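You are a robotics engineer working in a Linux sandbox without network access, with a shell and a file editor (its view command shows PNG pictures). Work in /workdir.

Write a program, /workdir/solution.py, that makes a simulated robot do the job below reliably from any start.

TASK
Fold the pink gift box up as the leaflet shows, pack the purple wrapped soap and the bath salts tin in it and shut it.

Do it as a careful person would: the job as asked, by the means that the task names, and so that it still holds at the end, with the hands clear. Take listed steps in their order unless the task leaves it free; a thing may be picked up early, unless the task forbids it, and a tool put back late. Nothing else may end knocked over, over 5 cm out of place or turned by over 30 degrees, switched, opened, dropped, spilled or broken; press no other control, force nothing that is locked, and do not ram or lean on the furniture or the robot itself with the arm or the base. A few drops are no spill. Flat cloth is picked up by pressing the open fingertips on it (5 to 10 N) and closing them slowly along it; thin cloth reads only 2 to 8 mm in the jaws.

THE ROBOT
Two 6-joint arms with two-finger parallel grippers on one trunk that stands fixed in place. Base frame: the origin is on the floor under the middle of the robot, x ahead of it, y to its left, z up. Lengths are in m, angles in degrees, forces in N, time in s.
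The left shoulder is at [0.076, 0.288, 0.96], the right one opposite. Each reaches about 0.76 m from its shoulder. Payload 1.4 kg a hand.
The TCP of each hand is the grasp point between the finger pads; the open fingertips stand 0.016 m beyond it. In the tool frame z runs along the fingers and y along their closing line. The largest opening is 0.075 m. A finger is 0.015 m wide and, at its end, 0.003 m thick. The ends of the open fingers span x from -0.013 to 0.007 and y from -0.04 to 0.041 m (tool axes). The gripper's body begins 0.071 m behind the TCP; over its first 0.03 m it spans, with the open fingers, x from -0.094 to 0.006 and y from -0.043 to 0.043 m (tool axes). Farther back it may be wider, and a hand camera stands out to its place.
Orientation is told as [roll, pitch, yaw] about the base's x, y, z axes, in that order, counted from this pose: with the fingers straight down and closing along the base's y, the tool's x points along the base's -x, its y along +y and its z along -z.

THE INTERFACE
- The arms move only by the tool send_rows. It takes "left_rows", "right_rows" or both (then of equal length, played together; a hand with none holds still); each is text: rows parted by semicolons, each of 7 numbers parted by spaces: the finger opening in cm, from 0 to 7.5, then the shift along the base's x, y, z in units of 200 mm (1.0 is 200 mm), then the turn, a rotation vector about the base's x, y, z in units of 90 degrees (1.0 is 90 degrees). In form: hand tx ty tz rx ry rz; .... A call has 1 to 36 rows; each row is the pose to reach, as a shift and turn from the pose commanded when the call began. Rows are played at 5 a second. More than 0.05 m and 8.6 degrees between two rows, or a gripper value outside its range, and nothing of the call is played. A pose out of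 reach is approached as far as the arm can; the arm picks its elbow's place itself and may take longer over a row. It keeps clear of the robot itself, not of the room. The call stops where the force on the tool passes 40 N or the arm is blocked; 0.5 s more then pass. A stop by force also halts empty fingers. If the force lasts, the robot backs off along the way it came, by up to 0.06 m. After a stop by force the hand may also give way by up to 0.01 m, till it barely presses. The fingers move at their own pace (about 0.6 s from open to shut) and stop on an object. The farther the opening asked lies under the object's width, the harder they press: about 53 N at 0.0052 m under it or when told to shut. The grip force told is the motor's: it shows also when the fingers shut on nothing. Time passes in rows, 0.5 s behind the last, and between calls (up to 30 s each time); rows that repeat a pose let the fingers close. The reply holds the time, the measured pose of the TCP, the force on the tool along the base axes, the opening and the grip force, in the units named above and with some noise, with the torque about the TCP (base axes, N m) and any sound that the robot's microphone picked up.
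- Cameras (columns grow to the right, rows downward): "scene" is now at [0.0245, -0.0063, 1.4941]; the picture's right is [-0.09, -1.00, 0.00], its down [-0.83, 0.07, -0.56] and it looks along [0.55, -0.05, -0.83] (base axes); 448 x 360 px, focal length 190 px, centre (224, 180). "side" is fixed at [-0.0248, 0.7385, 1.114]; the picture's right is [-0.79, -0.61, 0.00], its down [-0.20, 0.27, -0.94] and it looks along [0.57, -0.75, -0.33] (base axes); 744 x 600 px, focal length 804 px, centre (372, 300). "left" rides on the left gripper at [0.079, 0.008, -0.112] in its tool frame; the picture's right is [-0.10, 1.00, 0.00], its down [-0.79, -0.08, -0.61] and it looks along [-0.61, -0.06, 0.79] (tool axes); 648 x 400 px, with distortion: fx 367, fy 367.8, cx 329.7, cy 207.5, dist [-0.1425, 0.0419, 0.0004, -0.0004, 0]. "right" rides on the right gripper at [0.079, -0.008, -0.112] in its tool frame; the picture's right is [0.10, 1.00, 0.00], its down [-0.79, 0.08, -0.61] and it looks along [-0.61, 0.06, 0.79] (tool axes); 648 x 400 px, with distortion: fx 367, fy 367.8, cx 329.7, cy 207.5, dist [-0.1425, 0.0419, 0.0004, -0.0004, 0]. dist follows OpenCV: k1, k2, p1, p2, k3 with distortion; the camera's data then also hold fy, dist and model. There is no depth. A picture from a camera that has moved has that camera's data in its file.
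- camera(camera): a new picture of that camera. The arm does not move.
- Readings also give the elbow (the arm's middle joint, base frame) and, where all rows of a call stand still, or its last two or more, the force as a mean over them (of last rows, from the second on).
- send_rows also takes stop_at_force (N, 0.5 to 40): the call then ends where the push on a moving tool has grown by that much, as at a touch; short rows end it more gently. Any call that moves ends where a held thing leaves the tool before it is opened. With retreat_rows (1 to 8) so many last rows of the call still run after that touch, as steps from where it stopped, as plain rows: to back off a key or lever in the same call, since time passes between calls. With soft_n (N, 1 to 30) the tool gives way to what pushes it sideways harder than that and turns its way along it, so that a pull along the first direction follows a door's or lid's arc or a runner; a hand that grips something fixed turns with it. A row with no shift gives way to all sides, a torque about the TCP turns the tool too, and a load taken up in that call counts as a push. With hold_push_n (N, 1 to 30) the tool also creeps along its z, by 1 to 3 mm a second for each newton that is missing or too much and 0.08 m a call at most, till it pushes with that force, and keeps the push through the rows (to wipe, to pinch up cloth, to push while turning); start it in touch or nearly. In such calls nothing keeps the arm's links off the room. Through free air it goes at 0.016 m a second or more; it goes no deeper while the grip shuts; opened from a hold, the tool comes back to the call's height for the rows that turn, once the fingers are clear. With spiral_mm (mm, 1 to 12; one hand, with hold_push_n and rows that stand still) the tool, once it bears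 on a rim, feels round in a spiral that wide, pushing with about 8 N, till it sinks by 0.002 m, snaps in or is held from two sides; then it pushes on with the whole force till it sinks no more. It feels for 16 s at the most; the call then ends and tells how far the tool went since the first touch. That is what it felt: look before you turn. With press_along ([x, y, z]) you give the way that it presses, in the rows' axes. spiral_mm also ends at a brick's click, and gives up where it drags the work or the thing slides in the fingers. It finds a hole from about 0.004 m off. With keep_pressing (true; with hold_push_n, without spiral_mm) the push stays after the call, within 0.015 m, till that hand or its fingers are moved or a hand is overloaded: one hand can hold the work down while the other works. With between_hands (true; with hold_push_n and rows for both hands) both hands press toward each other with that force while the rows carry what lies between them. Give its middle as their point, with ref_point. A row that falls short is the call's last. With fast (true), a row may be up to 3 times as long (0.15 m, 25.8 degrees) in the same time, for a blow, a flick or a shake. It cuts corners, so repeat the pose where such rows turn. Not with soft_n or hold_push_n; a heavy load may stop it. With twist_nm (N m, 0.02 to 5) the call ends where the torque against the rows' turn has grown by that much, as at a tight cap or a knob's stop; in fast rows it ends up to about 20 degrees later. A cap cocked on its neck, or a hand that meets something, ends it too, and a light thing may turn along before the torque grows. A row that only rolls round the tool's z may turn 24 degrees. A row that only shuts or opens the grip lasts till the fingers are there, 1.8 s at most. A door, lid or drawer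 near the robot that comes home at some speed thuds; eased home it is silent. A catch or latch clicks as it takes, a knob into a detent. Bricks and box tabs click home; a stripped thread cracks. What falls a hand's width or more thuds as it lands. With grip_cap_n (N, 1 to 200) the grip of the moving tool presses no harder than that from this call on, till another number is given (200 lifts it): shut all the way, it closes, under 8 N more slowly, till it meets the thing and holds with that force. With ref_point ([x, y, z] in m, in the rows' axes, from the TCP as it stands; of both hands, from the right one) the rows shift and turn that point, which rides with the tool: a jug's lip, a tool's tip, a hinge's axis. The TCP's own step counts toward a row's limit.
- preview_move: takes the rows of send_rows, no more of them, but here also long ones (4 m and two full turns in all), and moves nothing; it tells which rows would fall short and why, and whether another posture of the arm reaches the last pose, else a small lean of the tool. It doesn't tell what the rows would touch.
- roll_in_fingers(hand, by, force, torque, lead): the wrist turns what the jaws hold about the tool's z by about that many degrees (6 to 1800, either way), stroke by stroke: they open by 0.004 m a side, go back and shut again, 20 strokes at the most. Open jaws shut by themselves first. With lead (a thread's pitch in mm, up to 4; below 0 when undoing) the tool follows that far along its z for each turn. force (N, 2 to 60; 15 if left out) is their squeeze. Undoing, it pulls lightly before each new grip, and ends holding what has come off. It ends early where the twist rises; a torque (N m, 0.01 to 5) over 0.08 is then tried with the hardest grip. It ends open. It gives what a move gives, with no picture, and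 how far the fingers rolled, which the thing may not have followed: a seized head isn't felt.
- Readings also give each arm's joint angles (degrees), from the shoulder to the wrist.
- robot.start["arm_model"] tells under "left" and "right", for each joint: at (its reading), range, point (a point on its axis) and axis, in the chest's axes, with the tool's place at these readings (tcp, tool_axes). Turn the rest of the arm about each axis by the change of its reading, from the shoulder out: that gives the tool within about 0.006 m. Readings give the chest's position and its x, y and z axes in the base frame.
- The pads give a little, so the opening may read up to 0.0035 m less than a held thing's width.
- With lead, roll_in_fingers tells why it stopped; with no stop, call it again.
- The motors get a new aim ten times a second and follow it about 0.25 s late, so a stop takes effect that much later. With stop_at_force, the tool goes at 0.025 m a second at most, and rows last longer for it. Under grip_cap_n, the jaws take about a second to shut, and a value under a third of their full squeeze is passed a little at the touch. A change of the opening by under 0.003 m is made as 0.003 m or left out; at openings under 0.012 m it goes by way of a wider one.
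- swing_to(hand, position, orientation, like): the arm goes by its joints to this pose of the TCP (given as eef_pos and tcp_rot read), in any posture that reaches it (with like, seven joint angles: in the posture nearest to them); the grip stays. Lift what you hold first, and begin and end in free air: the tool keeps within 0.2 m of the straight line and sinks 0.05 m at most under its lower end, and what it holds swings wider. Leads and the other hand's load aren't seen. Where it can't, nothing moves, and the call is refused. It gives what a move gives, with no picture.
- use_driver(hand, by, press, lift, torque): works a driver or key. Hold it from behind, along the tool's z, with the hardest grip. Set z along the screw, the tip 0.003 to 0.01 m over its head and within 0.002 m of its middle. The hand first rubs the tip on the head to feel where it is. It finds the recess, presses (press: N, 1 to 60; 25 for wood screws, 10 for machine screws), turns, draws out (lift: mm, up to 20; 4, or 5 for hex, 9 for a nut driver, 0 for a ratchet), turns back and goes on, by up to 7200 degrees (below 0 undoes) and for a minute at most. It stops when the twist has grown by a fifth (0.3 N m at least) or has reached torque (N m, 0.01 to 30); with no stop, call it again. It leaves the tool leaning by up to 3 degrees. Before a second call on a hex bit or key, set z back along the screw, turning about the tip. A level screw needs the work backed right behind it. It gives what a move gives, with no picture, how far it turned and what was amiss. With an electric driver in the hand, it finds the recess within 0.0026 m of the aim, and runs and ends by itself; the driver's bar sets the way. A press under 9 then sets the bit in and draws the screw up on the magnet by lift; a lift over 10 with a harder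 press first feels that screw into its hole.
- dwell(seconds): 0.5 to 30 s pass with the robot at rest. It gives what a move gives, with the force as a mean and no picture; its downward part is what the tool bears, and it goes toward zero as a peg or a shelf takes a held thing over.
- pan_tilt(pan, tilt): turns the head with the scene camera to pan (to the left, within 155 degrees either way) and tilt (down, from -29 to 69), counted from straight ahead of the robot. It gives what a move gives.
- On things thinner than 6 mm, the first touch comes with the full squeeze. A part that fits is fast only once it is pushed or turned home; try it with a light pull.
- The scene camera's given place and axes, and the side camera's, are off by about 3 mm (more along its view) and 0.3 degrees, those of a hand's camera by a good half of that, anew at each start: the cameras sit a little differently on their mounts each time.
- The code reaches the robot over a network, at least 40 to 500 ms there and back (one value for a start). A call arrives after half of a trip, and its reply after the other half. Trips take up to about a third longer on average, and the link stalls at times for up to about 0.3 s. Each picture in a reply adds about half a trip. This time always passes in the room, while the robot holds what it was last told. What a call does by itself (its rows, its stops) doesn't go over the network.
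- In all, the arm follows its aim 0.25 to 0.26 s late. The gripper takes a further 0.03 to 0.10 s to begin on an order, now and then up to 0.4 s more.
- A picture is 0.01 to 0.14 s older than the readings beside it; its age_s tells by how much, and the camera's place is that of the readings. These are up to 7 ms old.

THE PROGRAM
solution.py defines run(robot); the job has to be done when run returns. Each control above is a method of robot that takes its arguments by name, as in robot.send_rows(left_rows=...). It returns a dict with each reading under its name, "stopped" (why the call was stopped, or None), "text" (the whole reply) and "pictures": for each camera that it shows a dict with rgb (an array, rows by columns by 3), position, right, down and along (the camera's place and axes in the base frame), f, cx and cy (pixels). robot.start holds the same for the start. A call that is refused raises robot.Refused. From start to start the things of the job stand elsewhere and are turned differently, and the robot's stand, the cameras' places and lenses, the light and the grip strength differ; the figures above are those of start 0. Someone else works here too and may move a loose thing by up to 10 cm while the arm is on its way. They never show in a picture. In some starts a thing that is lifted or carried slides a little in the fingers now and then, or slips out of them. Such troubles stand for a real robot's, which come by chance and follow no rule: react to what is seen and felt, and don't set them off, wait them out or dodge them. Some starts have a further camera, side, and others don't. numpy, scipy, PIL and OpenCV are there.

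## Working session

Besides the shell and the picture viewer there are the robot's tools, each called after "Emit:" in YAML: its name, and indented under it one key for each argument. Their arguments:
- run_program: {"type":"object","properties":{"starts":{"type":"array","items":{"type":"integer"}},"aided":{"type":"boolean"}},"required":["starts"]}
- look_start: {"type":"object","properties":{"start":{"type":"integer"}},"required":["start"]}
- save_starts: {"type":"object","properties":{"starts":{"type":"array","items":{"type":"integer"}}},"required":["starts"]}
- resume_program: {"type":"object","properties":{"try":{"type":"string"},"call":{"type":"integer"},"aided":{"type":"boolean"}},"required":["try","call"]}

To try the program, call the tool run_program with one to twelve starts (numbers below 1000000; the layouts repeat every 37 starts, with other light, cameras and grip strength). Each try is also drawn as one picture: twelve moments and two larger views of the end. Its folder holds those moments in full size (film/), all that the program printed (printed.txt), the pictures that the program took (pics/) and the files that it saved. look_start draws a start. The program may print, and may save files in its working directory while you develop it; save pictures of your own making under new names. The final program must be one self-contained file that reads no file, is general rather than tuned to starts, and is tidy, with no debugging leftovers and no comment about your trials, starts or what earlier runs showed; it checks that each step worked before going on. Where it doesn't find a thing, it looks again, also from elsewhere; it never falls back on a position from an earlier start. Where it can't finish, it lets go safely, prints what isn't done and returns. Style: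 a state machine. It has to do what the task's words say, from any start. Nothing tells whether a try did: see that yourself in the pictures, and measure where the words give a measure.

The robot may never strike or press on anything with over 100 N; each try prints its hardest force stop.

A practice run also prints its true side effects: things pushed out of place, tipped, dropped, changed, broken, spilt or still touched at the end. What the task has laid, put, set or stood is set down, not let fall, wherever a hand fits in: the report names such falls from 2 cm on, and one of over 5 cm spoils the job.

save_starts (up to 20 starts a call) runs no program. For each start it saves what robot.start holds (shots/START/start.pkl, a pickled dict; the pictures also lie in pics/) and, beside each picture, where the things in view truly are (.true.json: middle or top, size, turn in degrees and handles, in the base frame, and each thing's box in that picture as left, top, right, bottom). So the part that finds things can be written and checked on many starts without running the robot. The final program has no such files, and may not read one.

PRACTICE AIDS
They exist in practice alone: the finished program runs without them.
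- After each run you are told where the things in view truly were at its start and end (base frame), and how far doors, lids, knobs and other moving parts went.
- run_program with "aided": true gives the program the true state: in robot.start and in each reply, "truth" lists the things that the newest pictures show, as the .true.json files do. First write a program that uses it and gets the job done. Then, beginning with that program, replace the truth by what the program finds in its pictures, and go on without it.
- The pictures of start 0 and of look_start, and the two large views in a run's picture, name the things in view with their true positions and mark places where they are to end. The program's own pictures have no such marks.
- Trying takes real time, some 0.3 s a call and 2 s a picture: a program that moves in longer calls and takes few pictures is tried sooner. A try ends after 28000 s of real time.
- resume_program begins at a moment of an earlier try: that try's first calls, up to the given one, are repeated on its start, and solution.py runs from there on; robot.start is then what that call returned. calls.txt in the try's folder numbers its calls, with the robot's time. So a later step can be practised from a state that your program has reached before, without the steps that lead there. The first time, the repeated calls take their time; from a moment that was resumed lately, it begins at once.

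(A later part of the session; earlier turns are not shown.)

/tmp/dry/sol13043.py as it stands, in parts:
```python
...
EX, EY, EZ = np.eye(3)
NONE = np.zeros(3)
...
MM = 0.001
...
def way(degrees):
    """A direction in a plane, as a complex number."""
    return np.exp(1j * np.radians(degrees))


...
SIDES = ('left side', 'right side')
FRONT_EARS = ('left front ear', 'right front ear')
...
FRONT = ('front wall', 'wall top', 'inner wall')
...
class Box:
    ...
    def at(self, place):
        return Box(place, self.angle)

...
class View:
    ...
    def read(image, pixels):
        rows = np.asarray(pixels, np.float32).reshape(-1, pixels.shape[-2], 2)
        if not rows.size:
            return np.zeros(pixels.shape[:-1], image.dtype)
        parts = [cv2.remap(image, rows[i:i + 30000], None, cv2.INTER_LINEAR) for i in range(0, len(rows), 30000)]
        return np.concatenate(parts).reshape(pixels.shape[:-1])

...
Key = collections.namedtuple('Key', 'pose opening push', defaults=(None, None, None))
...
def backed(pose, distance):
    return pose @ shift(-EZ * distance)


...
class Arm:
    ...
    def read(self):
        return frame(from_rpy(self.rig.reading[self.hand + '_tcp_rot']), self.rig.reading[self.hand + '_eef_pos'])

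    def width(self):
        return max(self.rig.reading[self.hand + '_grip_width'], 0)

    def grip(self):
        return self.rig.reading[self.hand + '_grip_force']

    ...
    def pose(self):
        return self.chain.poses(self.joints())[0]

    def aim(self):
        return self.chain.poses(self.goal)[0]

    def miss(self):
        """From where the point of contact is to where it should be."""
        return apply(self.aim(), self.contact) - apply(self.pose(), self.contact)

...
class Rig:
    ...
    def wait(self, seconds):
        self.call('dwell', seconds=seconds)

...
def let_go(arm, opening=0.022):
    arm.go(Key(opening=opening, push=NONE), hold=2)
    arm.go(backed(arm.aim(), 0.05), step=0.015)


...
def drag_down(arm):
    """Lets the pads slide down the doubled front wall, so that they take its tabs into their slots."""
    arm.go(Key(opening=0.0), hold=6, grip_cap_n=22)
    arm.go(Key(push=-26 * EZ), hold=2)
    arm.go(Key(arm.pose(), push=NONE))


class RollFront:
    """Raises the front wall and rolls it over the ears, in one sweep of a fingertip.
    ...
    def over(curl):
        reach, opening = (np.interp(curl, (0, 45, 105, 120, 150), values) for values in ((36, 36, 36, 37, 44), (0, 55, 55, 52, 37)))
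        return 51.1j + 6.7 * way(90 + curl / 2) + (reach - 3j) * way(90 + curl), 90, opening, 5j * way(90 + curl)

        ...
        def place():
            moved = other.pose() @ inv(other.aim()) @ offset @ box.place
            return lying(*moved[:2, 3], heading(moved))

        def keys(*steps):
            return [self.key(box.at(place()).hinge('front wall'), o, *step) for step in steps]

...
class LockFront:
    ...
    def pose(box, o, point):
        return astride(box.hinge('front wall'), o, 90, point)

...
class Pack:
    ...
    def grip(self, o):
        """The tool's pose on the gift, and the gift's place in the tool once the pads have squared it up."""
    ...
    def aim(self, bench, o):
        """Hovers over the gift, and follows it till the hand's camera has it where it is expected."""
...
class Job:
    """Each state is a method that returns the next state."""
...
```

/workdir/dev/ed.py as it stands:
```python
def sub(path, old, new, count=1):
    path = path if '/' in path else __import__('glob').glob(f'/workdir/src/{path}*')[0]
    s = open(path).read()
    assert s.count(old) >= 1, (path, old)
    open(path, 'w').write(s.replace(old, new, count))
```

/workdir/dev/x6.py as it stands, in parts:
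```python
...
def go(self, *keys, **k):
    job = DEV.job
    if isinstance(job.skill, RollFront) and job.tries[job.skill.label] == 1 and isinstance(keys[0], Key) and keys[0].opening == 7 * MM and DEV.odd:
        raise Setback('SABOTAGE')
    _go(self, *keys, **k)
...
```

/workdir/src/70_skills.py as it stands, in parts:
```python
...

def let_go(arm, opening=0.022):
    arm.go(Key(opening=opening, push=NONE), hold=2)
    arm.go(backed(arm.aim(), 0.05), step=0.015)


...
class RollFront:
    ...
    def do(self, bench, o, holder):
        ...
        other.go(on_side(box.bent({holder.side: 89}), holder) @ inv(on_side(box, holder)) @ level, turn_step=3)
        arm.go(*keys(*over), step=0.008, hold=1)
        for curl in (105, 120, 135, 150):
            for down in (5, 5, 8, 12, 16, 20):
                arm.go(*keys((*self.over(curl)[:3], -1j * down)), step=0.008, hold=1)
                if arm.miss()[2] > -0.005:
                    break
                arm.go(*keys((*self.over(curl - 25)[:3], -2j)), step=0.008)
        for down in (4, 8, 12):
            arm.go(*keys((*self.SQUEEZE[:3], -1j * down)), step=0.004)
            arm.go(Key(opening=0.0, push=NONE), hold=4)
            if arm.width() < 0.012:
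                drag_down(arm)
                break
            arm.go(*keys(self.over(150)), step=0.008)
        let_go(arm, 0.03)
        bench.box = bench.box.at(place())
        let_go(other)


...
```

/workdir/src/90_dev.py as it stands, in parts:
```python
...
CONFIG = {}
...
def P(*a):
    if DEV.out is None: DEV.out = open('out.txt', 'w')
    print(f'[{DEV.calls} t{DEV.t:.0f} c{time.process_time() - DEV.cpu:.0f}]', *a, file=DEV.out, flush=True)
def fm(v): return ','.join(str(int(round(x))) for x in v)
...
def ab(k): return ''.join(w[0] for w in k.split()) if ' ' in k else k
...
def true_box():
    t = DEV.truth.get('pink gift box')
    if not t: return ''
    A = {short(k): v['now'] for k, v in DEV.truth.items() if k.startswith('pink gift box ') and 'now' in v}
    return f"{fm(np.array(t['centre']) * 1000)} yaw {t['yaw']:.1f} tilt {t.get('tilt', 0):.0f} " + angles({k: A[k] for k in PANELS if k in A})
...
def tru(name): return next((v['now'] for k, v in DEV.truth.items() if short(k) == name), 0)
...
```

```bash
cd /workdir; cat src/90_dev.py; sed -n 1,75p src/20_card.py; cat dev/build.py
```

```text
# ================================================================ development hooks
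import base64, io, pickle, time, zlib, traceback, os
CONFIG = {}
#CONFIG#
DEV = SimpleNamespace(out=None, calls=0, truth={}, t=0, pics=0, job=None, cpu=0, views=[])
def P(*a):
    if DEV.out is None: DEV.out = open('out.txt', 'w')
    print(f'[{DEV.calls} t{DEV.t:.0f} c{time.process_time() - DEV.cpu:.0f}]', *a, file=DEV.out, flush=True)
def fm(v): return ','.join(str(int(round(x))) for x in v)
def short(n): return n.replace('pink gift box ', '').replace('lid wing', 'wing').replace('lid flap', 'flap')
def ab(k): return ''.join(w[0] for w in k.split()) if ' ' in k else k
def angles(A): return ' '.join(f'{ab(k)}={v:.0f}' for k, v in A.items() if abs(v) > 1.5)
def true_box():
    t = DEV.truth.get('pink gift box')
    if not t: return ''
    A = {short(k): v['now'] for k, v in DEV.truth.items() if k.startswith('pink gift box ') and 'now' in v}
    return f"{fm(np.array(t['centre']) * 1000)} yaw {t['yaw']:.1f} tilt {t.get('tilt', 0):.0f} " + angles({k: A[k] for k in PANELS if k in A})
def est_box(box): return f"{fm(box.point(0, 0, 0, 'base') * 1000)} yaw {wrapped(heading(box.place)):.1f} " + angles(box.angle)

def tru(name): return next((v['now'] for k, v in DEV.truth.items() if short(k) == name), 0)
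def NOTE(s, skill, o, box):
    if not DEV.truth or not CONFIG.get('notes', 1): return
    arm = o.arm; H = box.hinge(skill.name); R = H[:3, :3].T; z = -(R @ arm.pose()[:3, 2]); a = tru(skill.name)
    tips = [apply(inv(H) @ arm.pose(), inner_tip(o, m * arm.width())) * 1000 for m in (1, -1)]
    P(f'   {s:7} a={a:5.1f} lean {np.degrees(np.arctan2(-z[0], z[2])):5.1f} w {arm.width() * 1000:.1f} g {arm.grip()} pin {fm(tips[0])} out {fm(tips[1])}',
      'card', fm(R @ (DEV.truth['pink gift box']['centre'] - box.point(0, 0, 0, 'base')) * 1000), 'F', fm(R @ arm.rig.reading[arm.hand + '_force']), 'cmd', fm([np.linalg.norm(gap(arm.commanded, arm.read())[:3]) * 1000]))
_call = Rig.call
def call(self, name, **k):
    try: r = _call(self, name, **k)
    except Setback as e: P('REFUSED', name, e); raise
    DEV.calls += 1; DEV.t = r.get('time', DEV.t)
    for t in r.get('truth') or []: DEV.truth[t['name']] = t
    if name == 'camera' and CONFIG.get('pics', 1):
        for c, p in r['pictures'].items(): cv2.imwrite(f'my_{DEV.calls:04d}_{c}.jpg', p['rgb'][..., ::-1], [cv2.IMWRITE_JPEG_QUALITY, 92])
    if r.get('stopped'): P('  stopped:', r['stopped'][:90])
    if 'heard' in r['text']: P('  ', re.findall('heard:.*', r['text']))
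    if 'out of reach' in r['text']: P('   out of reach')
    return r
Rig.call = call

def changes():
    now = true_box().replace('yaw ', 'y=').replace('tilt ', 't=').split(); old = getattr(DEV, 'told', []); DEV.told = now
    return ' '.join([w for w in now if w not in old] + [w.split('=')[0] + '=0' for w in old if '=' in w and not any(v.startswith(w.split('=')[0] + '=') for v in now)])
_move = Rig.move
def move(self, keys, **k):
    f = sys._getframe(1)
    while f.f_code.co_name in ('go', 'move'): f = f.f_back
    try: _move(self, keys, **k)
    finally:
        if CONFIG.get('moves', 1) and f.f_code.co_name not in ('travel',):
            for a in keys:
                P(f"    {f.f_code.co_name[:4]}:{f.f_lineno % 1000} {a.hand[0]} miss {fm(a.miss() * 1000)} w{a.width() * 1000:.0f} {'p ' + fm(a.push) if a.push.any() else ''} F {fm(self.reading[a.hand + '_force'])}",
                  changes() if CONFIG.get('moves', 1) > 1 else '')
import sys
Rig.move = move

def traced(cls, name, before=None, after=None):
    old = getattr(cls, name)
    def new(self, *a, **k):
        if before: before(self, *a, **k)
        r = old(self, *a, **k)
        if after: after(self, r, *a, **k)
        return r
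    new.__name__ = name
    setattr(cls, name, new)

def light(view):
    v = copy.copy(view); v.__dict__.pop('odds', None); v.__dict__.pop('arm', None)
    return dict(pose=v.pose, f=v.f, centre=v.centre, size=v.size, clear=cv2.imencode('.png', v.clear)[1], jpg=cv2.imencode('.jpg', v.rgb[..., ::-1], [cv2.IMWRITE_JPEG_QUALITY, 96])[1])
def keep(kind, bench, views, **more):
    if CONFIG.get('pics', 1):
        pickle.dump(dict(views=[light(v) for v in views], place=bench.box.place, angle=bench.box.angle, fixed=bench.fixed, unsure=bench.unsure,
                         guesses=[g.angle for g in bench.guesses], truth=DEV.truth, **more), open(f'v_{DEV.calls:04d}_{kind}.pkl', 'wb'))
def fit_text(f): return f'n {f.count}/{f.expected} share {f.share:.2f} score {f.score:.0f} missed {[ab(m) for m in f.missed]}'
def explained(b, f, views):
    P('  explain', len(views), fit_text(f), '|', est_box(f.box))
    keep('look', b, views, fit=(f.box.place, f.box.angle, [v.pose for v in f.views]))
traced(Bench, 'explain', None, explained)
traced(Bench, 'look', None, lambda b, r: (P('SEEN ', est_box(b.box)), P('TRUE ', true_box())))
traced(Bench, 'register', None, lambda b, f, v, reach: (P('  register', fit_text(f), fm(gap(f.views[0].pose, v.pose) * np.repeat([1000, 57.3], 3))),
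                                                      keep('reg', b, [v], fit=(f.box.place, f.box.angle, [u.pose for u in f.views]))))
traced(Bench, 'survey', None, lambda b, r, pan: P('SURVEY', est_box(b.box), '| true', true_box(), '| edge', fm(b.planner.edge[:2, 3] * 1000),
       {k: fm(t.pose[:3, 3] * 1000) for k, t in b.planner.things.items()}))
traced(Bench, 'find', None, lambda b, r, g: P('FOUND', g.name, fm(g.place[:3, 3] * 1000), round(heading(g.place)), 'packed' * (g.spot is not None),
       '| true', [(fm(np.array(t['centre']) * 1000), t.get('yaw')) for k, t in DEV.truth.items() if k == g.name]))
_fit_arm = fit_arm
def fit_arm(arm, fits, values, centre):
    v, m = _fit_arm(arm, fits, values, centre)
    P('  cal', arm.hand, np.degrees(v[:6]).round(1), 'moved', fm(v[12:15] * 1000), np.degrees(v[15:]).round(1), 'misfit', m.round(1)); return v, m
_refine = refine
def refine(views, box, *a):
    f = _refine(views, box, *a)
    if sys._getframe(1).f_code.co_name == 'glance':
        P('  glance', fit_text(f), 'view', (gap(f.views[0].pose, views[0].pose) * np.repeat([1000, 57.3], 3)).round(1), 'box', fm(gap(f.box.place, box.place)[:2] * 1000))
        keep('glance', DEV.job.bench, views, fit=(f.box.place, f.box.angle, [u.pose for u in f.views]))
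    return f
def option(o): return o.arm.hand + ' ' + ' '.join(f'{k}={v:.2f}' if isinstance(v, float) else f'{k}={v}' for k, v in vars(o).items() if np.isscalar(v))
def chose(j, r):
    if r.__name__ == 'carry': P('== CARRY for', j.skill.label, option(j.leg), '->', est_box(j.bench.box.at(j.leg.moves[-1] @ j.bench.box.place))[:24])
    elif r.__name__ == 'work': P('== WORK', j.skill.label, ' | '.join(map(option, j.picks)))
    else: P('==', r.__name__)

class Saver(pickle.Pickler):
    def persistent_id(self, o):
        if o is DEV.job.bench.rig.robot: return 'robot'
        if isinstance(o, type) and globals().get(o.__name__) is o and o.__module__ == Box.__module__: return 'class ' + o.__name__
        if callable(o) and getattr(o, '__name__', '') == '<lambda>': return 'tint %d' % [g.tint for g in DEV.job.bench.gifts].index(o)
        if isinstance(o, np.ndarray) and o.size > 200000 and (o.ndim == 3 or o.dtype == np.float32): return 'none'
        if o is DEV.job.bench.rig.reading: return 'reading'
class Loader(pickle.Unpickler):
    def persistent_load(self, k):
        return {'robot': DEV.robot, 'none': None, 'reading': DEV.robot.start}[k] if ' ' not in k else globals().get(k[6:], SimpleNamespace) if k[0] == 'c' else gifts()[int(k[5:])].tint
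class Stop(BaseException): pass
def choosing(j):
    if CONFIG.get('save', 1):
        b = io.BytesIO(); Saver(b).dump((j, DEV.calls, DEV.truth)); open(f'state_{DEV.calls:04d}.bin', 'wb').write(zlib.compress(b.getvalue()))
    if any(s.label.endswith(w) for w in CONFIG.get('until', []) for s in j.open_steps()) or DEV.t > CONFIG.get('time', 1e9) + DEV.t0: raise Stop
traced(Job, 'choose', choosing, chose)
_print = print
def print(*a, **k):
    if 'file' not in k: P('PRINT', *a)
    _print(*a, **k)

def run(robot):
    DEV.cpu, DEV.robot, DEV.t0 = time.process_time(), robot, robot.start.get('time', 0)
    try:
        if 'state' in CONFIG and not (robot.start.get('time', 9) < 0.5):
            DEV.job, DEV.calls, DEV.truth = Loader(io.BytesIO(zlib.decompress(base64.b64decode(CONFIG['state'])))).load()
            DEV.job.start = DEV.job.choose
            exec(CONFIG.get('patch', ''), globals(), dict(job=DEV.job, bench=DEV.job.bench))
        else:
            for t in robot.start.get('truth') or []: DEV.truth[t['name']] = t
            DEV.job = Job(robot)
        DEV.job.run()
    except Stop: P('STOP')
    except Exception: P('CRASH', traceback.format_exc()); _print('CRASH', traceback.format_exc()[-300:])
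    P('END', true_box(), dict(DEV.job.tries), 'setbacks', DEV.job.setbacks)
# ---------------------------------------------------------------- the card

def mirrored(points):
    return [(-x, y) for x, y in reversed(points)]


def both_halves(points):
    return points + mirrored(points)


def layout():
    """Per panel: parent, a point of its crease, the way out from there and its outline, in the flat blank.

    The origin is the middle of the base; the lid lies toward +y. The base and the back wall both turn
    on their common crease, which always rests on the table.
    """
    panels = {
        'base': (None, (0, 71.5), (0, -1), both_halves([(81.5, -71.5), (81.5, 71.5)])),
        'front wall': ('base', (0, -71.5), (0, -1), both_halves([(81.5, -122.6), (81.5, -71.5)])),
        'wall top': ('front wall', (0, -122.6), (0, -1), both_halves([(78, -129.3), (78.5, -122.6)])),
        'inner wall': ('wall top', (0, -129.3), (0, -1), both_halves([(76, -178.5), (78, -129.3)])),
        'back wall': (None, (0, 71.5), (0, 1), both_halves([(81, 71.5), (81, 122.7)])),
        'lid': ('back wall', (0, 122.7), (0, 1), both_halves([(77.1, 122.7), (77.1, 255.6)])),
        'flap': ('lid', (0, 255.6), (0, 1), both_halves([(72, 255.6), (61, 298)]))}
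    for name, sign in (('right', 1), ('left', -1)):
        own, side = list if sign > 0 else mirrored, name + ' side'
        panels[side] = ('base', (81.5 * sign, 0), (sign, 0),
                        own([(81.5, -68.2), (132.7, -68.2), (132.7, 68.2), (81.5, 68.2)]))
        panels[name + ' front ear'] = (side, (107.8 * sign, -68.2), (0, -1), own(
            [(84.3, -68.2), (84.3, -126.5), (121, -126.5), (131.3, -106.5), (131.3, -68.2)]))
        panels[name + ' back ear'] = (side, (107.8 * sign, 68.2), (0, 1), own(
            [(131.3, 68.2), (131.3, 106), (121, 126.5), (84.3, 126.5), (84.3, 68.2)]))
        panels[name + ' wing'] = ('lid', (77.1 * sign, 205), (sign, 0), own(
            [(77.1, 128.5), (86, 131), (100, 144), (120.5, 176), (120.5, 233), (77.1, 248)]))
    return panels


LAYOUT = layout()
PANELS = list(LAYOUT)
SIDES = ('left side', 'right side')
FRONT_EARS = ('left front ear', 'right front ear')
BACK_EARS = ('left back ear', 'right back ear')
FRONT = ('front wall', 'wall top', 'inner wall')
WINGS = ('left wing', 'right wing')
HALF_CARD = 1.5


def parent(name):
    return LAYOUT[name][0]


def opposite(side):
    return SIDES[1 - SIDES.index(side)]


def family(name):
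    """A panel and all that hang on it."""
    return {name}.union(*(family(k) for k in PANELS if parent(k) == name))


def crease(name):
    """Frame of a crease in the flat blank: x outward, y along the crease, z up."""
    _, point, out, _ = LAYOUT[name]
    out = np.r_[out, 0.0]
    return frame(np.array([out, np.cross(EZ, out), EZ]).T, np.r_[point, 0] * MM)


def bend(degrees):
    return frame(turn(-EY * np.radians(degrees)))


CREASES = {name: crease(name) for name in PANELS}
CARRIES = np.array([[k in family(j) for j in PANELS] for k in PANELS])


"""build.py [final] [key=value ...] [state=run/state_N.bin]"""
import sys, glob, base64, ast
final = 'final' in sys.argv[1:]
text = '\n\n'.join(open(f).read().strip('\n') + '\n' for f in sorted(glob.glob('/workdir/src/[1-8]*.py')))
if not final:
    cfg, extra = {}, ''
    for a in sys.argv[1:]:
        k, v = a.split('=', 1)
        if k == 'state':
            r, n = v.split(':'); v = base64.b64encode(open(glob.glob(f'/workdir/runs/{r}*/state_{int(n):04d}.bin')[0], 'rb').read()).decode()
        elif k == 'until': v = v.split(',')
        elif k == 'extra': extra = open(f'/workdir/dev/{v}.py').read()
        elif k != "patch": v = eval(v)
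        cfg[k] = v
    text += open('/workdir/src/90_dev.py').read().replace('#CONFIG#', f'CONFIG = {cfg!r}') + extra
compile(text, 'solution.py', 'exec'); open('/workdir/solution.py', 'w').write(text); print(len(text.splitlines()), 'lines')
```

```bash
cd /workdir; cat dev/ed.py; python3 - <<'E'
exec(open('dev/ed.py').read())
sub('70', '''        for down in (4, 8, 12):
            arm.go(*keys((*self.SQUEEZE[:3], -1j * down)), step=0.004)
            arm.go(Key(opening=0.0, push=NONE), hold=4)
            if arm.width() < 0.012:
                drag_down(arm)
                break
            arm.go(*keys(self.over(150)), step=0.008)
        let_go(arm, 0.03)
        bench.box = bench.box.at(place())
        let_go(other)
''', '''        self.tuck(bench, arm, other, keys)
        let_go(arm, 0.05, 0.075)
        bench.box = bench.box.at(place())
        let_go(other)

    def tuck(self, bench, arm, other, keys):
        arm.go(*keys((*self.SQUEEZE[:3], -4j)), step=0.004)
        arm.go(Key(opening=0.0, push=NONE), hold=4)
''')
sub('70', '''def let_go(arm, opening=0.022):
    arm.go(Key(opening=opening, push=NONE), hold=2)
    arm.go(backed(arm.aim(), 0.05), step=0.015)''', '''def let_go(arm, opening=0.022, distance=0.05):
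    arm.go(Key(opening=opening, push=NONE), hold=2)
    arm.go(backed(arm.aim(), distance), step=0.015)''')
E
cat > dev/x7.py <<'E'

def fine(tag, arm):
    P('  FINE', tag, f'w{arm.width()*1000:.1f} g{arm.grip():.0f}', ' '.join(f'{ab(n)}={tru(n):.1f}' for n in FRONT + SIDES + FRONT_EARS), 'miss', fm(arm.miss() * 1000))
def tuck(self, bench, arm, other, keys):
    V = CONFIG['v']
    fine('begin', arm)
    if V == 1:
        for w in (31, 25, 19):
            arm.go(*keys((-w + 14j, 90, w, -4j)), step=0.004, hold=1); fine('pos', arm)
        for cap in (4, 6, 8, 10, 12, 15, 18, 22, 27, 35, 50):
            for _ in range(2):
                w = arm.width() / MM
                arm.go(keys((-w + 14j, 90, w, -4j))[0]._replace(opening=0.0), hold=3, grip_cap_n=cap); fine(f'cap{cap}', arm)
        for cap in (30, 20, 12, 8, 5, 3, 1):
            arm.go(Key(opening=0.0), hold=4, grip_cap_n=cap); fine(f'cap{cap}', arm)
        arm.go(Key(opening=0.03), hold=4, grip_cap_n=200); fine('open', arm)
        bench.rig.wait(3); fine('later', arm)
    raise Stop
RollFront.tuck = tuck
E
python3 dev/build.py moves=2 time=300 state=090_start15:276 extra=x7 v=1
```

```text
def sub(path, old, new, count=1):
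    path = path if '/' in path else __import__('glob').glob(f'/workdir/src/{path}*')[0]
    s = open(path).read()
    assert s.count(old) >= 1, (path, old)
    open(path, 'w').write(s.replace(old, new, count))
2441 lines
```

Emit:
resume_program:
  try: "090_start15"
  call: 276
  aided: true

```text
start 15: the program ran to its end; ended at 977 s after 55 calls; force stops 0; side effects: wj gift inner is still touched; wj gift left side is still touched; picture: runs/091_start15/film.png
truly, at the start (base frame, m): pink gift box middle [0.486, 0.102, 0.721], turned 145.0 degrees; purple wrapped soap middle [0.555, -0.261, 0.734], turned -93.0 degrees; pink gift box inside top [0.485, 0.101, 0.723], turned 145.0 degrees; bath salts tin middle [0.47, -0.25, 0.734], turned -97.0 degrees; pink gift box lid flap middle [0.325, -0.123, 0.721], turned to 0.0 degrees (shut 90.0, open 0.0); pink gift box left lid wing middle [0.452, -0.11, 0.721], turned to 0.0 degrees (shut 90.0, open 0.0); pink gift box lid middle [0.376, -0.052, 0.721], turned to -0.0 degrees (shut 90.0, open 0.0); black soap tray middle [0.513, -0.256, 0.724], turned -97.0 degrees; pink gift box right lid wing middle [0.296, 0.001, 0.721], turned to 0.0 degrees (shut 90.0, open 0.0); pink gift box right front ear middle [0.455, 0.244, 0.721], turned to -0.0 degrees (shut 90.0, open 0.0); pink gift box left back ear middle [0.517, -0.039, 0.721], turned to 0.0 degrees (shut 90.0, open 0.0); pink gift box back wall middle [0.429, 0.023, 0.721], turned to -0.0 degrees (shut 90.0, open 0.0); pink gift box right side middle [0.398, 0.164, 0.721], turned to -0.0 degrees (shut 90.0, open 0.0); pink gift box right back ear middle [0.342, 0.085, 0.721], turned to 0.0 degrees (shut 90.0, open 0.0);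 pink gift box inner wall middle [0.575, 0.228, 0.721], turned to -0.0 degrees (shut 90.0, open 0.0); pink gift box wall top middle [0.559, 0.205, 0.721], turned to -0.0 degrees (shut 90.0, open 0.0)
truly, at the end (base frame, m): pink gift box middle [0.428, 0.106, 0.722], turned -11.0 degrees; purple wrapped soap middle [0.555, -0.261, 0.734], turned -93.0 degrees; pink gift box inside top [0.428, 0.107, 0.723], turned -11.0 degrees; bath salts tin middle [0.47, -0.25, 0.734], turned -97.0 degrees; pink gift box front wall middle [0.414, 0.035, 0.747], turned to 89.8 degrees (shut 90.0, open 0.0); pink gift box inner wall middle [0.416, 0.042, 0.75], turned to 108.3 degrees (shut 90.0, open 0.0); pink gift box wall top middle [0.415, 0.038, 0.774], turned to 69.7 degrees (shut 90.0, open 0.0); pink gift box left side middle [0.347, 0.121, 0.747], turned to 89.1 degrees (shut 90.0, open 0.0); pink gift box left back ear middle [0.388, 0.184, 0.747], turned to 88.0 degrees (shut 90.0, open 0.0); pink gift box left front ear middle [0.363, 0.048, 0.747], turned to 89.6 degrees (shut 90.0, open 0.0); pink gift box right front ear middle [0.467, 0.029, 0.748], turned to 89.6 degrees (shut 90.0, open 0.0); pink gift box right side middle [0.508, 0.09, 0.747], turned to 88.3 degrees (shut 90.0, open 0.0); pink gift box back wall middle [0.446, 0.201, 0.721], turned to -0.0 degrees (shut 90.0, open 0.0); pink gift box right back ear middle [0.493, 0.164, 0.748], turned to 86.6 degrees (shut 90.0, open 0.0); pink gift box left lid wing middle [0.369, 0.312, 0.722], turned to 0.3 degrees (shut 90.0, open 0.0); pink gift box lid middle [0.463, 0.292, 0.722], turned to 0.0 degrees (shut 90.0, open 0.0)
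truly, parts that move: pink gift box lid flap turns from 90 (shut) to 0 (open) degrees: 0 at the start, 0 to 0 on the way, -0 at the end; pink gift box left lid wing turns from 90 (shut) to 0 (open) degrees: 0 at the start, 0 to 0.3 on the way, 0.3 at the end; pink gift box lid turns from 90 (shut) to 0 (open) degrees: -0 at the start, -0.4 to 0.1 on the way, 0 at the end; pink gift box right lid wing turns from 90 (shut) to 0 (open) degrees: 0 at the start, 0 to 0.1 on the way, 0.1 at the end; pink gift box right front ear turns from 90 (shut) to 0 (open) degrees: -0 at the start, -1 to 111.7 on the way, 89.6 at the end; pink gift box left back ear turns from 90 (shut) to 0 (open) degrees: 0 at the start, -1.3 to 155.5 on the way, 88 at the end; pink gift box back wall turns from 90 (shut) to 0 (open) degrees: -0 at the start, -0.7 to 9.3 on the way, -0 at the end; pink gift box right side turns from 90 (shut) to 0 (open) degrees: -0 at the start, -0 to 134.7 on the way, 88.3 at the end
```

```bash
cd /workdir; r=$(ls -t runs | head -1); echo $r; grep "FINE\|heard\|CRASH\|stopped" runs/$r/out.txt | cut -d' ' -f1,4- | cut -c1-150
```

```text
091_start15
[296   FINE begin w37.7 g1 fw=88.5 wt=94.6 iw=53.0 ls=89.5 rs=89.7 lfe=89.5 rfe=89.5 miss -2,0,11
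[297   FINE pos w32.0 g9 fw=88.7 wt=94.2 iw=58.4 ls=89.5 rs=89.7 lfe=89.8 rfe=89.5 miss 0,2,9
[298   stopped: stopped in row 2 (right hand): the held thing left the tool; the commanded pose is now the
[299   FINE pos w25.5 g2 fw=88.4 wt=77.2 iw=84.1 ls=89.4 rs=88.3 lfe=89.5 rfe=89.5 miss -2,4,8
[300   FINE pos w18.0 g2 fw=89.0 wt=75.1 iw=95.2 ls=89.3 rs=88.3 lfe=89.5 rfe=89.5 miss -2,3,8
[301   FINE cap4 w13.2 g7 fw=89.6 wt=69.9 iw=105.4 ls=89.3 rs=88.2 lfe=89.6 rfe=89.6 miss -1,5,8
[302   FINE cap4 w13.0 g6 fw=89.6 wt=69.8 iw=105.6 ls=89.3 rs=88.2 lfe=89.6 rfe=89.6 miss -2,3,8
[303   FINE cap6 w13.0 g6 fw=89.6 wt=69.8 iw=105.7 ls=89.3 rs=88.2 lfe=89.6 rfe=89.6 miss -2,3,8
[304   FINE cap6 w13.0 g6 fw=89.6 wt=69.8 iw=105.8 ls=89.3 rs=88.3 lfe=89.6 rfe=89.6 miss -2,3,8
[305   FINE cap8 w13.0 g5 fw=89.6 wt=69.8 iw=105.9 ls=89.3 rs=88.3 lfe=89.6 rfe=89.6 miss -2,3,8
[306   FINE cap8 w9.2 g8 fw=90.0 wt=70.2 iw=109.8 ls=89.3 rs=88.3 lfe=89.6 rfe=89.6 miss -1,4,8
[307   FINE cap10 w9.0 g8 fw=90.0 wt=70.3 iw=109.8 ls=89.3 rs=88.3 lfe=89.6 rfe=89.6 miss -2,2,8
[308   FINE cap10 w9.0 g8 fw=90.0 wt=70.3 iw=109.7 ls=89.3 rs=88.3 lfe=89.6 rfe=89.6 miss -2,2,8
[309   FINE cap12 w9.0 g8 fw=90.0 wt=70.4 iw=109.7 ls=89.3 rs=88.3 lfe=89.6 rfe=89.6 miss -2,2,8
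[310   FINE cap12 w9.0 g9 fw=90.0 wt=70.4 iw=109.7 ls=89.3 rs=88.3 lfe=89.6 rfe=89.6 miss -2,2,8
[311   FINE cap15 w8.5 g35 fw=90.0 wt=70.3 iw=109.9 ls=89.3 rs=88.3 lfe=89.6 rfe=89.6 miss -1,3,8
[312   FINE cap15 w8.5 g36 fw=90.0 wt=70.3 iw=109.9 ls=89.3 rs=88.3 lfe=89.6 rfe=89.6 miss -1,2,8
[313   FINE cap18 w8.5 g36 fw=90.0 wt=70.3 iw=109.9 ls=89.3 rs=88.3 lfe=89.6 rfe=89.6 miss -1,3,8
[314   FINE cap18 w8.5 g36 fw=90.0 wt=70.3 iw=109.9 ls=89.3 rs=88.3 lfe=89.6 rfe=89.6 miss -1,3,8
[315   FINE cap22 w8.5 g35 fw=90.0 wt=70.3 iw=109.9 ls=89.3 rs=88.3 lfe=89.6 rfe=89.6 miss -1,3,8
[316   FINE cap22 w8.5 g36 fw=90.0 wt=70.3 iw=109.9 ls=89.2 rs=88.3 lfe=89.6 rfe=89.6 miss -1,2,8
[317   FINE cap27 w8.5 g36 fw=90.0 wt=70.3 iw=109.9 ls=89.2 rs=88.3 lfe=89.6 rfe=89.6 miss -2,2,8
[318   FINE cap27 w8.5 g35 fw=90.0 wt=70.3 iw=109.9 ls=89.2 rs=88.3 lfe=89.6 rfe=89.6 miss -2,2,8
[319   FINE cap35 w8.5 g36 fw=90.0 wt=70.3 iw=109.9 ls=89.2 rs=88.3 lfe=89.6 rfe=89.6 miss -2,2,8
[320   FINE cap35 w8.5 g36 fw=90.0 wt=70.3 iw=109.9 ls=89.2 rs=88.3 lfe=89.6 rfe=89.6 miss -1,2,8
[321   FINE cap50 w8.5 g43 fw=90.0 wt=70.2 iw=110.0 ls=89.2 rs=88.3 lfe=89.6 rfe=89.6 miss -2,2,8
[322   FINE cap50 w8.5 g43 fw=90.0 wt=70.2 iw=110.0 ls=89.1 rs=88.3 lfe=89.6 rfe=89.6 miss -2,2,8
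[323   FINE cap30 w8.5 g29 fw=90.0 wt=70.2 iw=109.9 ls=89.1 rs=88.3 lfe=89.6 rfe=89.6 miss -2,2,8
[324   FINE cap20 w8.8 g23 fw=90.0 wt=70.2 iw=109.9 ls=89.1 rs=88.3 lfe=89.6 rfe=89.6 miss -1,3,8
[325   FINE cap12 w9.0 g12 fw=90.0 wt=70.3 iw=109.8 ls=89.1 rs=88.3 lfe=89.6 rfe=89.6 miss -2,2,8
[326   FINE cap8 w9.2 g7 fw=90.0 wt=70.4 iw=109.7 ls=89.1 rs=88.3 lfe=89.6 rfe=89.6 miss -1,3,8
[327   FINE cap5 w9.2 g7 fw=90.0 wt=70.4 iw=109.7 ls=89.1 rs=88.3 lfe=89.6 rfe=89.6 miss -1,3,8
[328   FINE cap3 w9.2 g7 fw=90.0 wt=70.4 iw=109.6 ls=89.1 rs=88.3 lfe=89.6 rfe=89.6 miss -1,3,8
[329   FINE cap1 w9.2 g6 fw=89.9 wt=70.7 iw=109.4 ls=89.1 rs=88.4 lfe=89.6 rfe=89.6 miss -1,3,8
[330   FINE open w30.2 g0 fw=89.8 wt=69.6 iw=108.7 ls=89.1 rs=88.3 lfe=89.6 rfe=89.6 miss 0,5,8
[331   FINE later w30.2 g0 fw=89.8 wt=69.7 iw=108.3 ls=89.1 rs=88.3 lfe=89.6 rfe=89.6 miss -1,4,8
```

```bash
cd /workdir; python3 - <<'E'
s=open('dev/x7.py').read()
s=s.replace("    raise Stop", '''    if V == 2:
        arm.go(*keys((-25 + 18j, 90, 25, 0)), step=0.004, hold=1); fine('pos', arm)
        arm.go(*keys((-15 + 18j, 90, 13.5, 0)), step=0.004, hold=2); fine('pos', arm)
        for plane in np.arange(91, 107):
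            arm.go(*keys((-6.5 + 34j + (-8.5 - 16j) * way(plane - 90), plane, 13.5, 0)), turn_step=0.4); fine(f'pl{plane}', arm)
        arm.go(*keys((-15 + 18j, 90, 13.5, 0)), step=0.004, hold=2); fine('back', arm)
        arm.go(Key(opening=0.03), hold=4, grip_cap_n=200); fine('open', arm)
        bench.rig.wait(3); fine('later', arm)
    raise Stop''')
open('dev/x7.py','w').write(s)
E
python3 dev/build.py moves=2 time=300 state=090_start15:276 extra=x7 v=2
```

```text
2449 lines
```

Emit:
resume_program:
  try: "090_start15"
  call: 276
  aided: true

```text
start 15: the program ran to its end; ended at 1132 s after 67 calls; force stops 0; side effects: wj gift front is still touched; wj gift inner is still touched; picture: runs/092_start15/film.png
truly, at the start (base frame, m): pink gift box middle [0.486, 0.102, 0.721], turned 145.0 degrees; purple wrapped soap middle [0.555, -0.261, 0.734], turned -93.0 degrees; pink gift box inside top [0.485, 0.101, 0.723], turned 145.0 degrees; bath salts tin middle [0.47, -0.25, 0.734], turned -97.0 degrees; pink gift box lid flap middle [0.325, -0.123, 0.721], turned to 0.0 degrees (shut 90.0, open 0.0); pink gift box left lid wing middle [0.452, -0.11, 0.721], turned to 0.0 degrees (shut 90.0, open 0.0); pink gift box lid middle [0.376, -0.052, 0.721], turned to -0.0 degrees (shut 90.0, open 0.0); black soap tray middle [0.513, -0.256, 0.724], turned -97.0 degrees; pink gift box right lid wing middle [0.296, 0.001, 0.721], turned to 0.0 degrees (shut 90.0, open 0.0); pink gift box right front ear middle [0.455, 0.244, 0.721], turned to -0.0 degrees (shut 90.0, open 0.0); pink gift box left back ear middle [0.517, -0.039, 0.721], turned to 0.0 degrees (shut 90.0, open 0.0); pink gift box back wall middle [0.429, 0.023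, 0.721], turned to -0.0 degrees (shut 90.0, open 0.0); pink gift box right side middle [0.398, 0.164, 0.721], turned to -0.0 degrees (shut 90.0, open 0.0); pink gift box right back ear middle [0.342, 0.085, 0.721], turned to 0.0 degrees (shut 90.0, open 0.0); pink gift box inner wall middle [0.575, 0.228, 0.721], turned to -0.0 degrees (shut 90.0, open 0.0); pink gift box wall top middle [0.559, 0.205, 0.721], turned to -0.0 degrees (shut 90.0, open 0.0)
truly, at the end (base frame, m): pink gift box middle [0.306, -0.351, 0.929], turned 0.0 degrees; purple wrapped soap middle [0.555, -0.261, 0.734], turned -93.0 degrees; pink gift box inside top [0.306, -0.35, 0.931], turned 0.0 degrees; bath salts tin middle [0.47, -0.25, 0.734], turned -97.0 degrees; pink gift box front wall middle [0.307, -0.423, 0.954], turned to 89.8 degrees (shut 90.0, open 0.0); pink gift box inner wall middle [0.307, -0.417, 0.956], turned to 105.7 degrees (shut 90.0, open 0.0); pink gift box wall top middle [0.309, -0.42, 0.981], turned to 74.6 degrees (shut 90.0, open 0.0); pink gift box left front ear middle [0.254, -0.42, 0.959], turned to 89.6 degrees (shut 90.0, open 0.0); pink gift box right front ear middle [0.36, -0.42, 0.951], turned to 89.6 degrees (shut 90.0, open 0.0); pink gift box left side middle [0.225, -0.351, 0.961], turned to 88.6 degrees (shut 90.0, open 0.0); pink gift box right side middle [0.389, -0.352, 0.949], turned to 88.6 degrees (shut 90.0, open 0.0); pink gift box left back ear middle [0.254, -0.284, 0.96], turned to 91.2 degrees (shut 90.0, open 0.0); pink gift box right back ear middle [0.361, -0.283, 0.952], turned to 88.9 degrees (shut 90.0, open 0.0); pink gift box back wall middle [0.306, -0.254, 0.929], turned to -3.6 degrees (shut 90.0, open 0.0); pink gift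 box lid middle [0.306, -0.162, 0.921], turned to -2.5 degrees (shut 90.0, open 0.0); pink gift box left lid wing middle [0.21, -0.159, 0.927], turned to -1.4 degrees (shut 90.0, open 0.0)
truly, parts that move: pink gift box lid flap turns from 90 (shut) to 0 (open) degrees: 0 at the start, -1.3 to 0 on the way, -1.3 at the end; pink gift box left lid wing turns from 90 (shut) to 0 (open) degrees: 0 at the start, -1.4 to 3.2 on the way, -1.4 at the end; pink gift box lid turns from 90 (shut) to 0 (open) degrees: -0 at the start, -8 to 8.4 on the way, -2.5 at the end; pink gift box right lid wing turns from 90 (shut) to 0 (open) degrees: 0 at the start, -1.3 to 0.1 on the way, -1.3 at the end; pink gift box right front ear turns from 90 (shut) to 0 (open) degrees: -0 at the start, -0 to 107.7 on the way, 89.6 at the end; pink gift box left back ear turns from 90 (shut) to 0 (open) degrees: 0 at the start, 0 to 91.2 on the way, 91.2 at the end; pink gift box back wall turns from 90 (shut) to 0 (open) degrees: -0 at the start, -9.9 to 12.3 on the way, -3.6 at the end; pink gift box right side turns from 90 (shut) to 0 (open) degrees: -0 at the start, -0 to 89.9 on the way, 88.6 at the end
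Setback: the right arm cannot follow
Setback: the box is lost
Setback: the table, the leaflet or the box is not to be seen
Setback: the table, the leaflet or the box is not to be seen
Setback: the table, the leaflet or the box is not to be seen
Setback: the table, the leaflet or the box is not to be seen
Setback: the table, the leaflet or the box is not to be seen
Setback: the table, the leaflet or the box is not to be seen
Setback: the table, the leaflet or the box is not to be seen
Not done: roll the front wall in and all that follows.
```

```bash
cd /workdir; r=$(ls -t runs | head -1); echo $r; grep "FINE\|heard\|CRASH\|stopped" runs/$r/out.txt | cut -d' ' -f1,4- | cut -c1-150
```

```text
092_start15
[296   FINE begin w38.0 g0 fw=89.5 wt=95.2 iw=49.9 ls=89.6 rs=89.8 lfe=89.6 rfe=89.6 miss -3,-1,12
[297   stopped: stopped in row 3 (right hand): the held thing left the tool; the commanded pose is now the
[298   FINE pos w25.0 g1 fw=88.4 wt=76.1 iw=85.8 ls=89.4 rs=88.3 lfe=89.5 rfe=89.5 miss 0,2,10
[299   FINE pos w13.8 g8 fw=89.5 wt=70.6 iw=103.8 ls=90.6 rs=88.3 lfe=89.6 rfe=89.6 miss -1,3,7
[300   FINE pl91 w13.8 g8 fw=89.5 wt=70.5 iw=104.0 ls=90.7 rs=88.3 lfe=89.6 rfe=89.6 miss 1,4,5
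[301   FINE pl92 w13.8 g8 fw=89.5 wt=70.4 iw=104.2 ls=90.7 rs=88.3 lfe=89.6 rfe=89.6 miss 1,2,5
[302   FINE pl93 w14.0 g8 fw=89.5 wt=70.3 iw=104.5 ls=91.1 rs=88.3 lfe=89.6 rfe=89.6 miss 1,2,4
[303   FINE pl94 w14.0 g8 fw=89.8 wt=69.7 iw=105.3 ls=91.1 rs=88.3 lfe=89.6 rfe=89.9 miss 1,2,4
[304   stopped: stopped in row 1 (right hand): the held thing left the tool; the commanded pose is now the
[305   FINE pl95 w13.2 g5 fw=90.2 wt=69.1 iw=107.2 ls=90.8 rs=88.3 lfe=89.7 rfe=90.3 miss 2,3,4
[306   FINE pl96 w13.2 g5 fw=90.5 wt=68.7 iw=107.6 ls=89.7 rs=88.3 lfe=90.0 rfe=90.7 miss 0,1,5
[307   FINE pl97 w13.2 g5 fw=90.5 wt=68.7 iw=107.7 ls=89.7 rs=88.3 lfe=90.0 rfe=90.7 miss -2,0,4
[308   FINE pl98 w13.2 g5 fw=90.5 wt=68.7 iw=107.8 ls=89.9 rs=88.3 lfe=90.0 rfe=90.7 miss -4,-2,3
[309   FINE pl99 w13.5 g5 fw=90.5 wt=68.7 iw=107.8 ls=90.0 rs=88.3 lfe=90.0 rfe=90.7 miss -5,-4,3
[310   FINE pl100 w13.5 g5 fw=90.5 wt=68.7 iw=108.6 ls=89.8 rs=88.3 lfe=90.0 rfe=90.7 miss -8,-8,5
```

```bash
cd /workdir; python3 - <<'E'
s=open('dev/x7.py').read()
s=s.replace("    raise Stop", '''    if V == 3:
        arm.go(*keys((-25 + 18j, 90, 25, 0)), step=0.004, hold=1); fine('pos', arm)
        arm.go(*keys((-14.5 + 18j, 90, 13, 0)), step=0.004, hold=2); fine('pos', arm)
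        for f in np.arange(0.5, 9.1, 0.5):
            arm.go(*keys(*((-14.5 + 18j, 90, 13, f - d) for d in (0.4, 0.3, 0.2, 0.1, 0)))); fine(f'f{f} {true_box()[:12]}', arm)
        arm.go(*keys((-14.5 + 18j, 90, 13, 0)), step=0.004, hold=2); fine('back', arm)
        arm.go(Key(opening=0.03), hold=4, grip_cap_n=200); fine('open', arm)
        bench.rig.wait(3); fine('later', arm)
    raise Stop''')
s+='''
def recover(self): raise Stop
Job.recover = recover
'''
open('dev/x7.py','w').write(s)
E
python3 dev/build.py moves=2 time=300 state=090_start15:276 extra=x7 v=3
```

```text
2460 lines
```

Emit:
resume_program:
  try: "090_start15"
  call: 276
  aided: true

```text
start 15: the program ran to its end; ended at 957 s after 44 calls; force stops 0; side effects: wj gift left side is still touched; picture: runs/093_start15/film.png
truly, at the start (base frame, m): pink gift box middle [0.486, 0.102, 0.721], turned 145.0 degrees; purple wrapped soap middle [0.555, -0.261, 0.734], turned -93.0 degrees; pink gift box inside top [0.485, 0.101, 0.723], turned 145.0 degrees; bath salts tin middle [0.47, -0.25, 0.734], turned -97.0 degrees; pink gift box lid flap middle [0.325, -0.123, 0.721], turned to 0.0 degrees (shut 90.0, open 0.0); pink gift box left lid wing middle [0.452, -0.11, 0.721], turned to 0.0 degrees (shut 90.0, open 0.0); pink gift box lid middle [0.376, -0.052, 0.721], turned to -0.0 degrees (shut 90.0, open 0.0); black soap tray middle [0.513, -0.256, 0.724], turned -97.0 degrees; pink gift box right lid wing middle [0.296, 0.001, 0.721], turned to 0.0 degrees (shut 90.0, open 0.0); pink gift box right front ear middle [0.455, 0.244, 0.721], turned to -0.0 degrees (shut 90.0, open 0.0); pink gift box left back ear middle [0.517, -0.039, 0.721], turned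 to 0.0 degrees (shut 90.0, open 0.0); pink gift box back wall middle [0.429, 0.023, 0.721], turned to -0.0 degrees (shut 90.0, open 0.0); pink gift box right side middle [0.398, 0.164, 0.721], turned to -0.0 degrees (shut 90.0, open 0.0); pink gift box right back ear middle [0.342, 0.085, 0.721], turned to 0.0 degrees (shut 90.0, open 0.0); pink gift box inner wall middle [0.575, 0.228, 0.721], turned to -0.0 degrees (shut 90.0, open 0.0); pink gift box wall top middle [0.559, 0.205, 0.721], turned to -0.0 degrees (shut 90.0, open 0.0)
truly, at the end (base frame, m): pink gift box middle [0.425, 0.099, 0.722], turned -12.0 degrees; purple wrapped soap middle [0.555, -0.261, 0.734], turned -93.0 degrees; pink gift box inside top [0.425, 0.101, 0.724], turned -12.0 degrees; bath salts tin middle [0.47, -0.25, 0.734], turned -97.0 degrees; pink gift box front wall middle [0.41, 0.029, 0.748], turned to 89.7 degrees (shut 90.0, open 0.0); pink gift box inner wall middle [0.412, 0.036, 0.751], turned to 107.2 degrees (shut 90.0, open 0.0); pink gift box wall top middle [0.411, 0.032, 0.775], turned to 69.9 degrees (shut 90.0, open 0.0); pink gift box left side middle [0.345, 0.116, 0.748], turned to 88.5 degrees (shut 90.0, open 0.0); pink gift box left back ear middle [0.387, 0.178, 0.748], turned to 88.0 degrees (shut 90.0, open 0.0); pink gift box left front ear middle [0.359, 0.043, 0.749], turned to 89.6 degrees (shut 90.0, open 0.0); pink gift box right front ear middle [0.463, 0.021, 0.749], turned to 89.6 degrees (shut 90.0, open 0.0); pink gift box right side middle [0.506, 0.082, 0.748], turned to 88.3 degrees (shut 90.0, open 0.0); pink gift box back wall middle [0.445, 0.194, 0.721], turned to 0.5 degrees (shut 90.0, open 0.0); pink gift box right back ear middle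 [0.492, 0.156, 0.748], turned to 86.6 degrees (shut 90.0, open 0.0); pink gift box left lid wing middle [0.371, 0.307, 0.722], turned to 0.5 degrees (shut 90.0, open 0.0); pink gift box lid middle [0.464, 0.284, 0.722], turned to -0.0 degrees (shut 90.0, open 0.0)
truly, parts that move: pink gift box lid flap turns from 90 (shut) to 0 (open) degrees: 0 at the start, 0 to 0 on the way, 0 at the end; pink gift box left lid wing turns from 90 (shut) to 0 (open) degrees: 0 at the start, 0 to 0.5 on the way, 0.5 at the end; pink gift box lid turns from 90 (shut) to 0 (open) degrees: -0 at the start, -0 to 0.4 on the way, -0 at the end; pink gift box right lid wing turns from 90 (shut) to 0 (open) degrees: 0 at the start, 0 to 0.1 on the way, 0.1 at the end; pink gift box right front ear turns from 90 (shut) to 0 (open) degrees: -0 at the start, -0 to 103.7 on the way, 89.6 at the end; pink gift box left back ear turns from 90 (shut) to 0 (open) degrees: 0 at the start, 0 to 88 on the way, 88 at the end; pink gift box back wall turns from 90 (shut) to 0 (open) degrees: -0 at the start, -0 to 9.2 on the way, 0.5 at the end; pink gift box right side turns from 90 (shut) to 0 (open) degrees: -0 at the start, -0 to 90 on the way, 88.3 at the end
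```

```bash
cd /workdir; r=$(ls -t runs | head -1); echo $r; grep "FINE\|heard\|CRASH\|stopped" runs/$r/out.txt | cut -d' ' -f1,4- | cut -c1-150
```

```text
093_start15
[296   FINE begin w37.7 g1 fw=89.9 wt=95.6 iw=51.6 ls=89.7 rs=89.9 lfe=89.6 rfe=89.6 miss -2,-1,11
[297   FINE pos w26.0 g7 fw=88.8 wt=95.0 iw=65.2 ls=90.3 rs=89.8 lfe=89.6 rfe=89.5 miss 0,2,10
[298   stopped: stopped in row 3 (right hand): the held thing left the tool; the commanded pose is now the
[299   FINE pos w11.2 g5 fw=89.8 wt=69.7 iw=107.7 ls=90.2 rs=88.3 lfe=89.6 rfe=89.6 miss -1,4,9
[300   FINE f0.5 427,105,724  w11.2 g5 fw=89.8 wt=69.7 iw=107.8 ls=90.2 rs=88.3 lfe=89.6 rfe=89.6 miss 1,6,8
[301   FINE f1.0 426,103,726  w11.2 g4 fw=89.8 wt=69.7 iw=107.9 ls=90.8 rs=88.3 lfe=89.6 rfe=89.6 miss 1,8,5
[302   FINE f1.5 426,103,724  w14.3 g0 fw=89.8 wt=69.7 iw=107.9 ls=90.0 rs=88.3 lfe=89.6 rfe=89.6 miss 1,7,4
[303   FINE f2.0 426,103,724  w14.3 g1 fw=89.8 wt=69.7 iw=107.7 ls=89.5 rs=88.3 lfe=89.6 rfe=89.6 miss 1,8,-1
[304   FINE f2.5 426,103,723  w14.3 g1 fw=89.7 wt=69.7 iw=107.6 ls=89.1 rs=88.3 lfe=89.6 rfe=89.6 miss 1,8,-1
[305   FINE f3.0 426,102,723  w14.3 g0 fw=89.7 wt=69.8 iw=107.5 ls=89.0 rs=88.3 lfe=89.6 rfe=89.6 miss 1,9,-1
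[306   FINE f3.5 426,102,723  w14.3 g1 fw=89.7 wt=69.8 iw=107.5 ls=89.0 rs=88.3 lfe=89.6 rfe=89.6 miss 2,9,-1
[307   FINE f4.0 425,101,723  w14.3 g1 fw=89.7 wt=69.8 iw=107.5 ls=89.0 rs=88.3 lfe=89.6 rfe=89.6 miss 2,11,-2
[308   FINE f4.5 424,99,723 y w14.5 g2 fw=89.7 wt=69.8 iw=107.5 ls=88.9 rs=88.3 lfe=89.6 rfe=89.6 miss 3,12,-1
[309   FINE f5.0 424,98,723 y w14.5 g1 fw=89.7 wt=69.8 iw=107.5 ls=88.9 rs=88.3 lfe=89.6 rfe=89.6 miss 3,12,-2
[310   FINE f5.5 423,96,723 y w14.5 g2 fw=89.7 wt=69.8 iw=107.5 ls=88.8 rs=88.3 lfe=89.6 rfe=89.6 miss 3,12,-2
[311   FINE f6.0 422,93,725 y w14.5 g2 fw=89.7 wt=69.8 iw=107.5 ls=88.7 rs=88.3 lfe=89.6 rfe=89.6 miss 4,14,-3
[312   FINE f6.5 422,92,724 y w14.5 g2 fw=89.7 wt=69.8 iw=107.5 ls=88.5 rs=88.3 lfe=89.6 rfe=89.6 miss 3,13,-3
[313   FINE f7.0 421,91,725 y w14.5 g2 fw=89.7 wt=69.8 iw=107.6 ls=88.4 rs=88.3 lfe=89.6 rfe=89.6 miss 4,14,-3
[314   FINE f7.5 421,89,725 y w14.5 g3 fw=89.7 wt=69.8 iw=107.6 ls=88.3 rs=88.3 lfe=89.6 rfe=89.6 miss 4,14,-4
[315   FINE f8.0 420,88,725 y w14.5 g3 fw=89.7 wt=69.8 iw=107.7 ls=88.3 rs=88.3 lfe=89.6 rfe=89.6 miss 4,15,-4
[316   FINE f8.5 419,86,725 y w14.7 g3 fw=89.8 wt=69.8 iw=107.8 ls=88.3 rs=88.3 lfe=89.6 rfe=89.6 miss 4,15,-4
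[317   FINE f9.0 418,85,726 y w14.7 g3 fw=89.8 wt=69.8 iw=107.9 ls=88.3 rs=88.3 lfe=89.6 rfe=89.6 miss 5,16,-5
[318   FINE back w14.3 g0 fw=89.8 wt=69.7 iw=107.9 ls=88.3 rs=88.3 lfe=89.6 rfe=89.6 miss -5,0,-4
[319   FINE open w30.2 g0 fw=89.7 wt=69.8 iw=107.6 ls=88.5 rs=88.3 lfe=89.6 rfe=89.6 miss -5,0,-4
[320   FINE later w30.2 g0 fw=89.7 wt=69.9 iw=107.2 ls=88.5 rs=88.3 lfe=89.6 rfe=89.6 miss -5,0,-4
```

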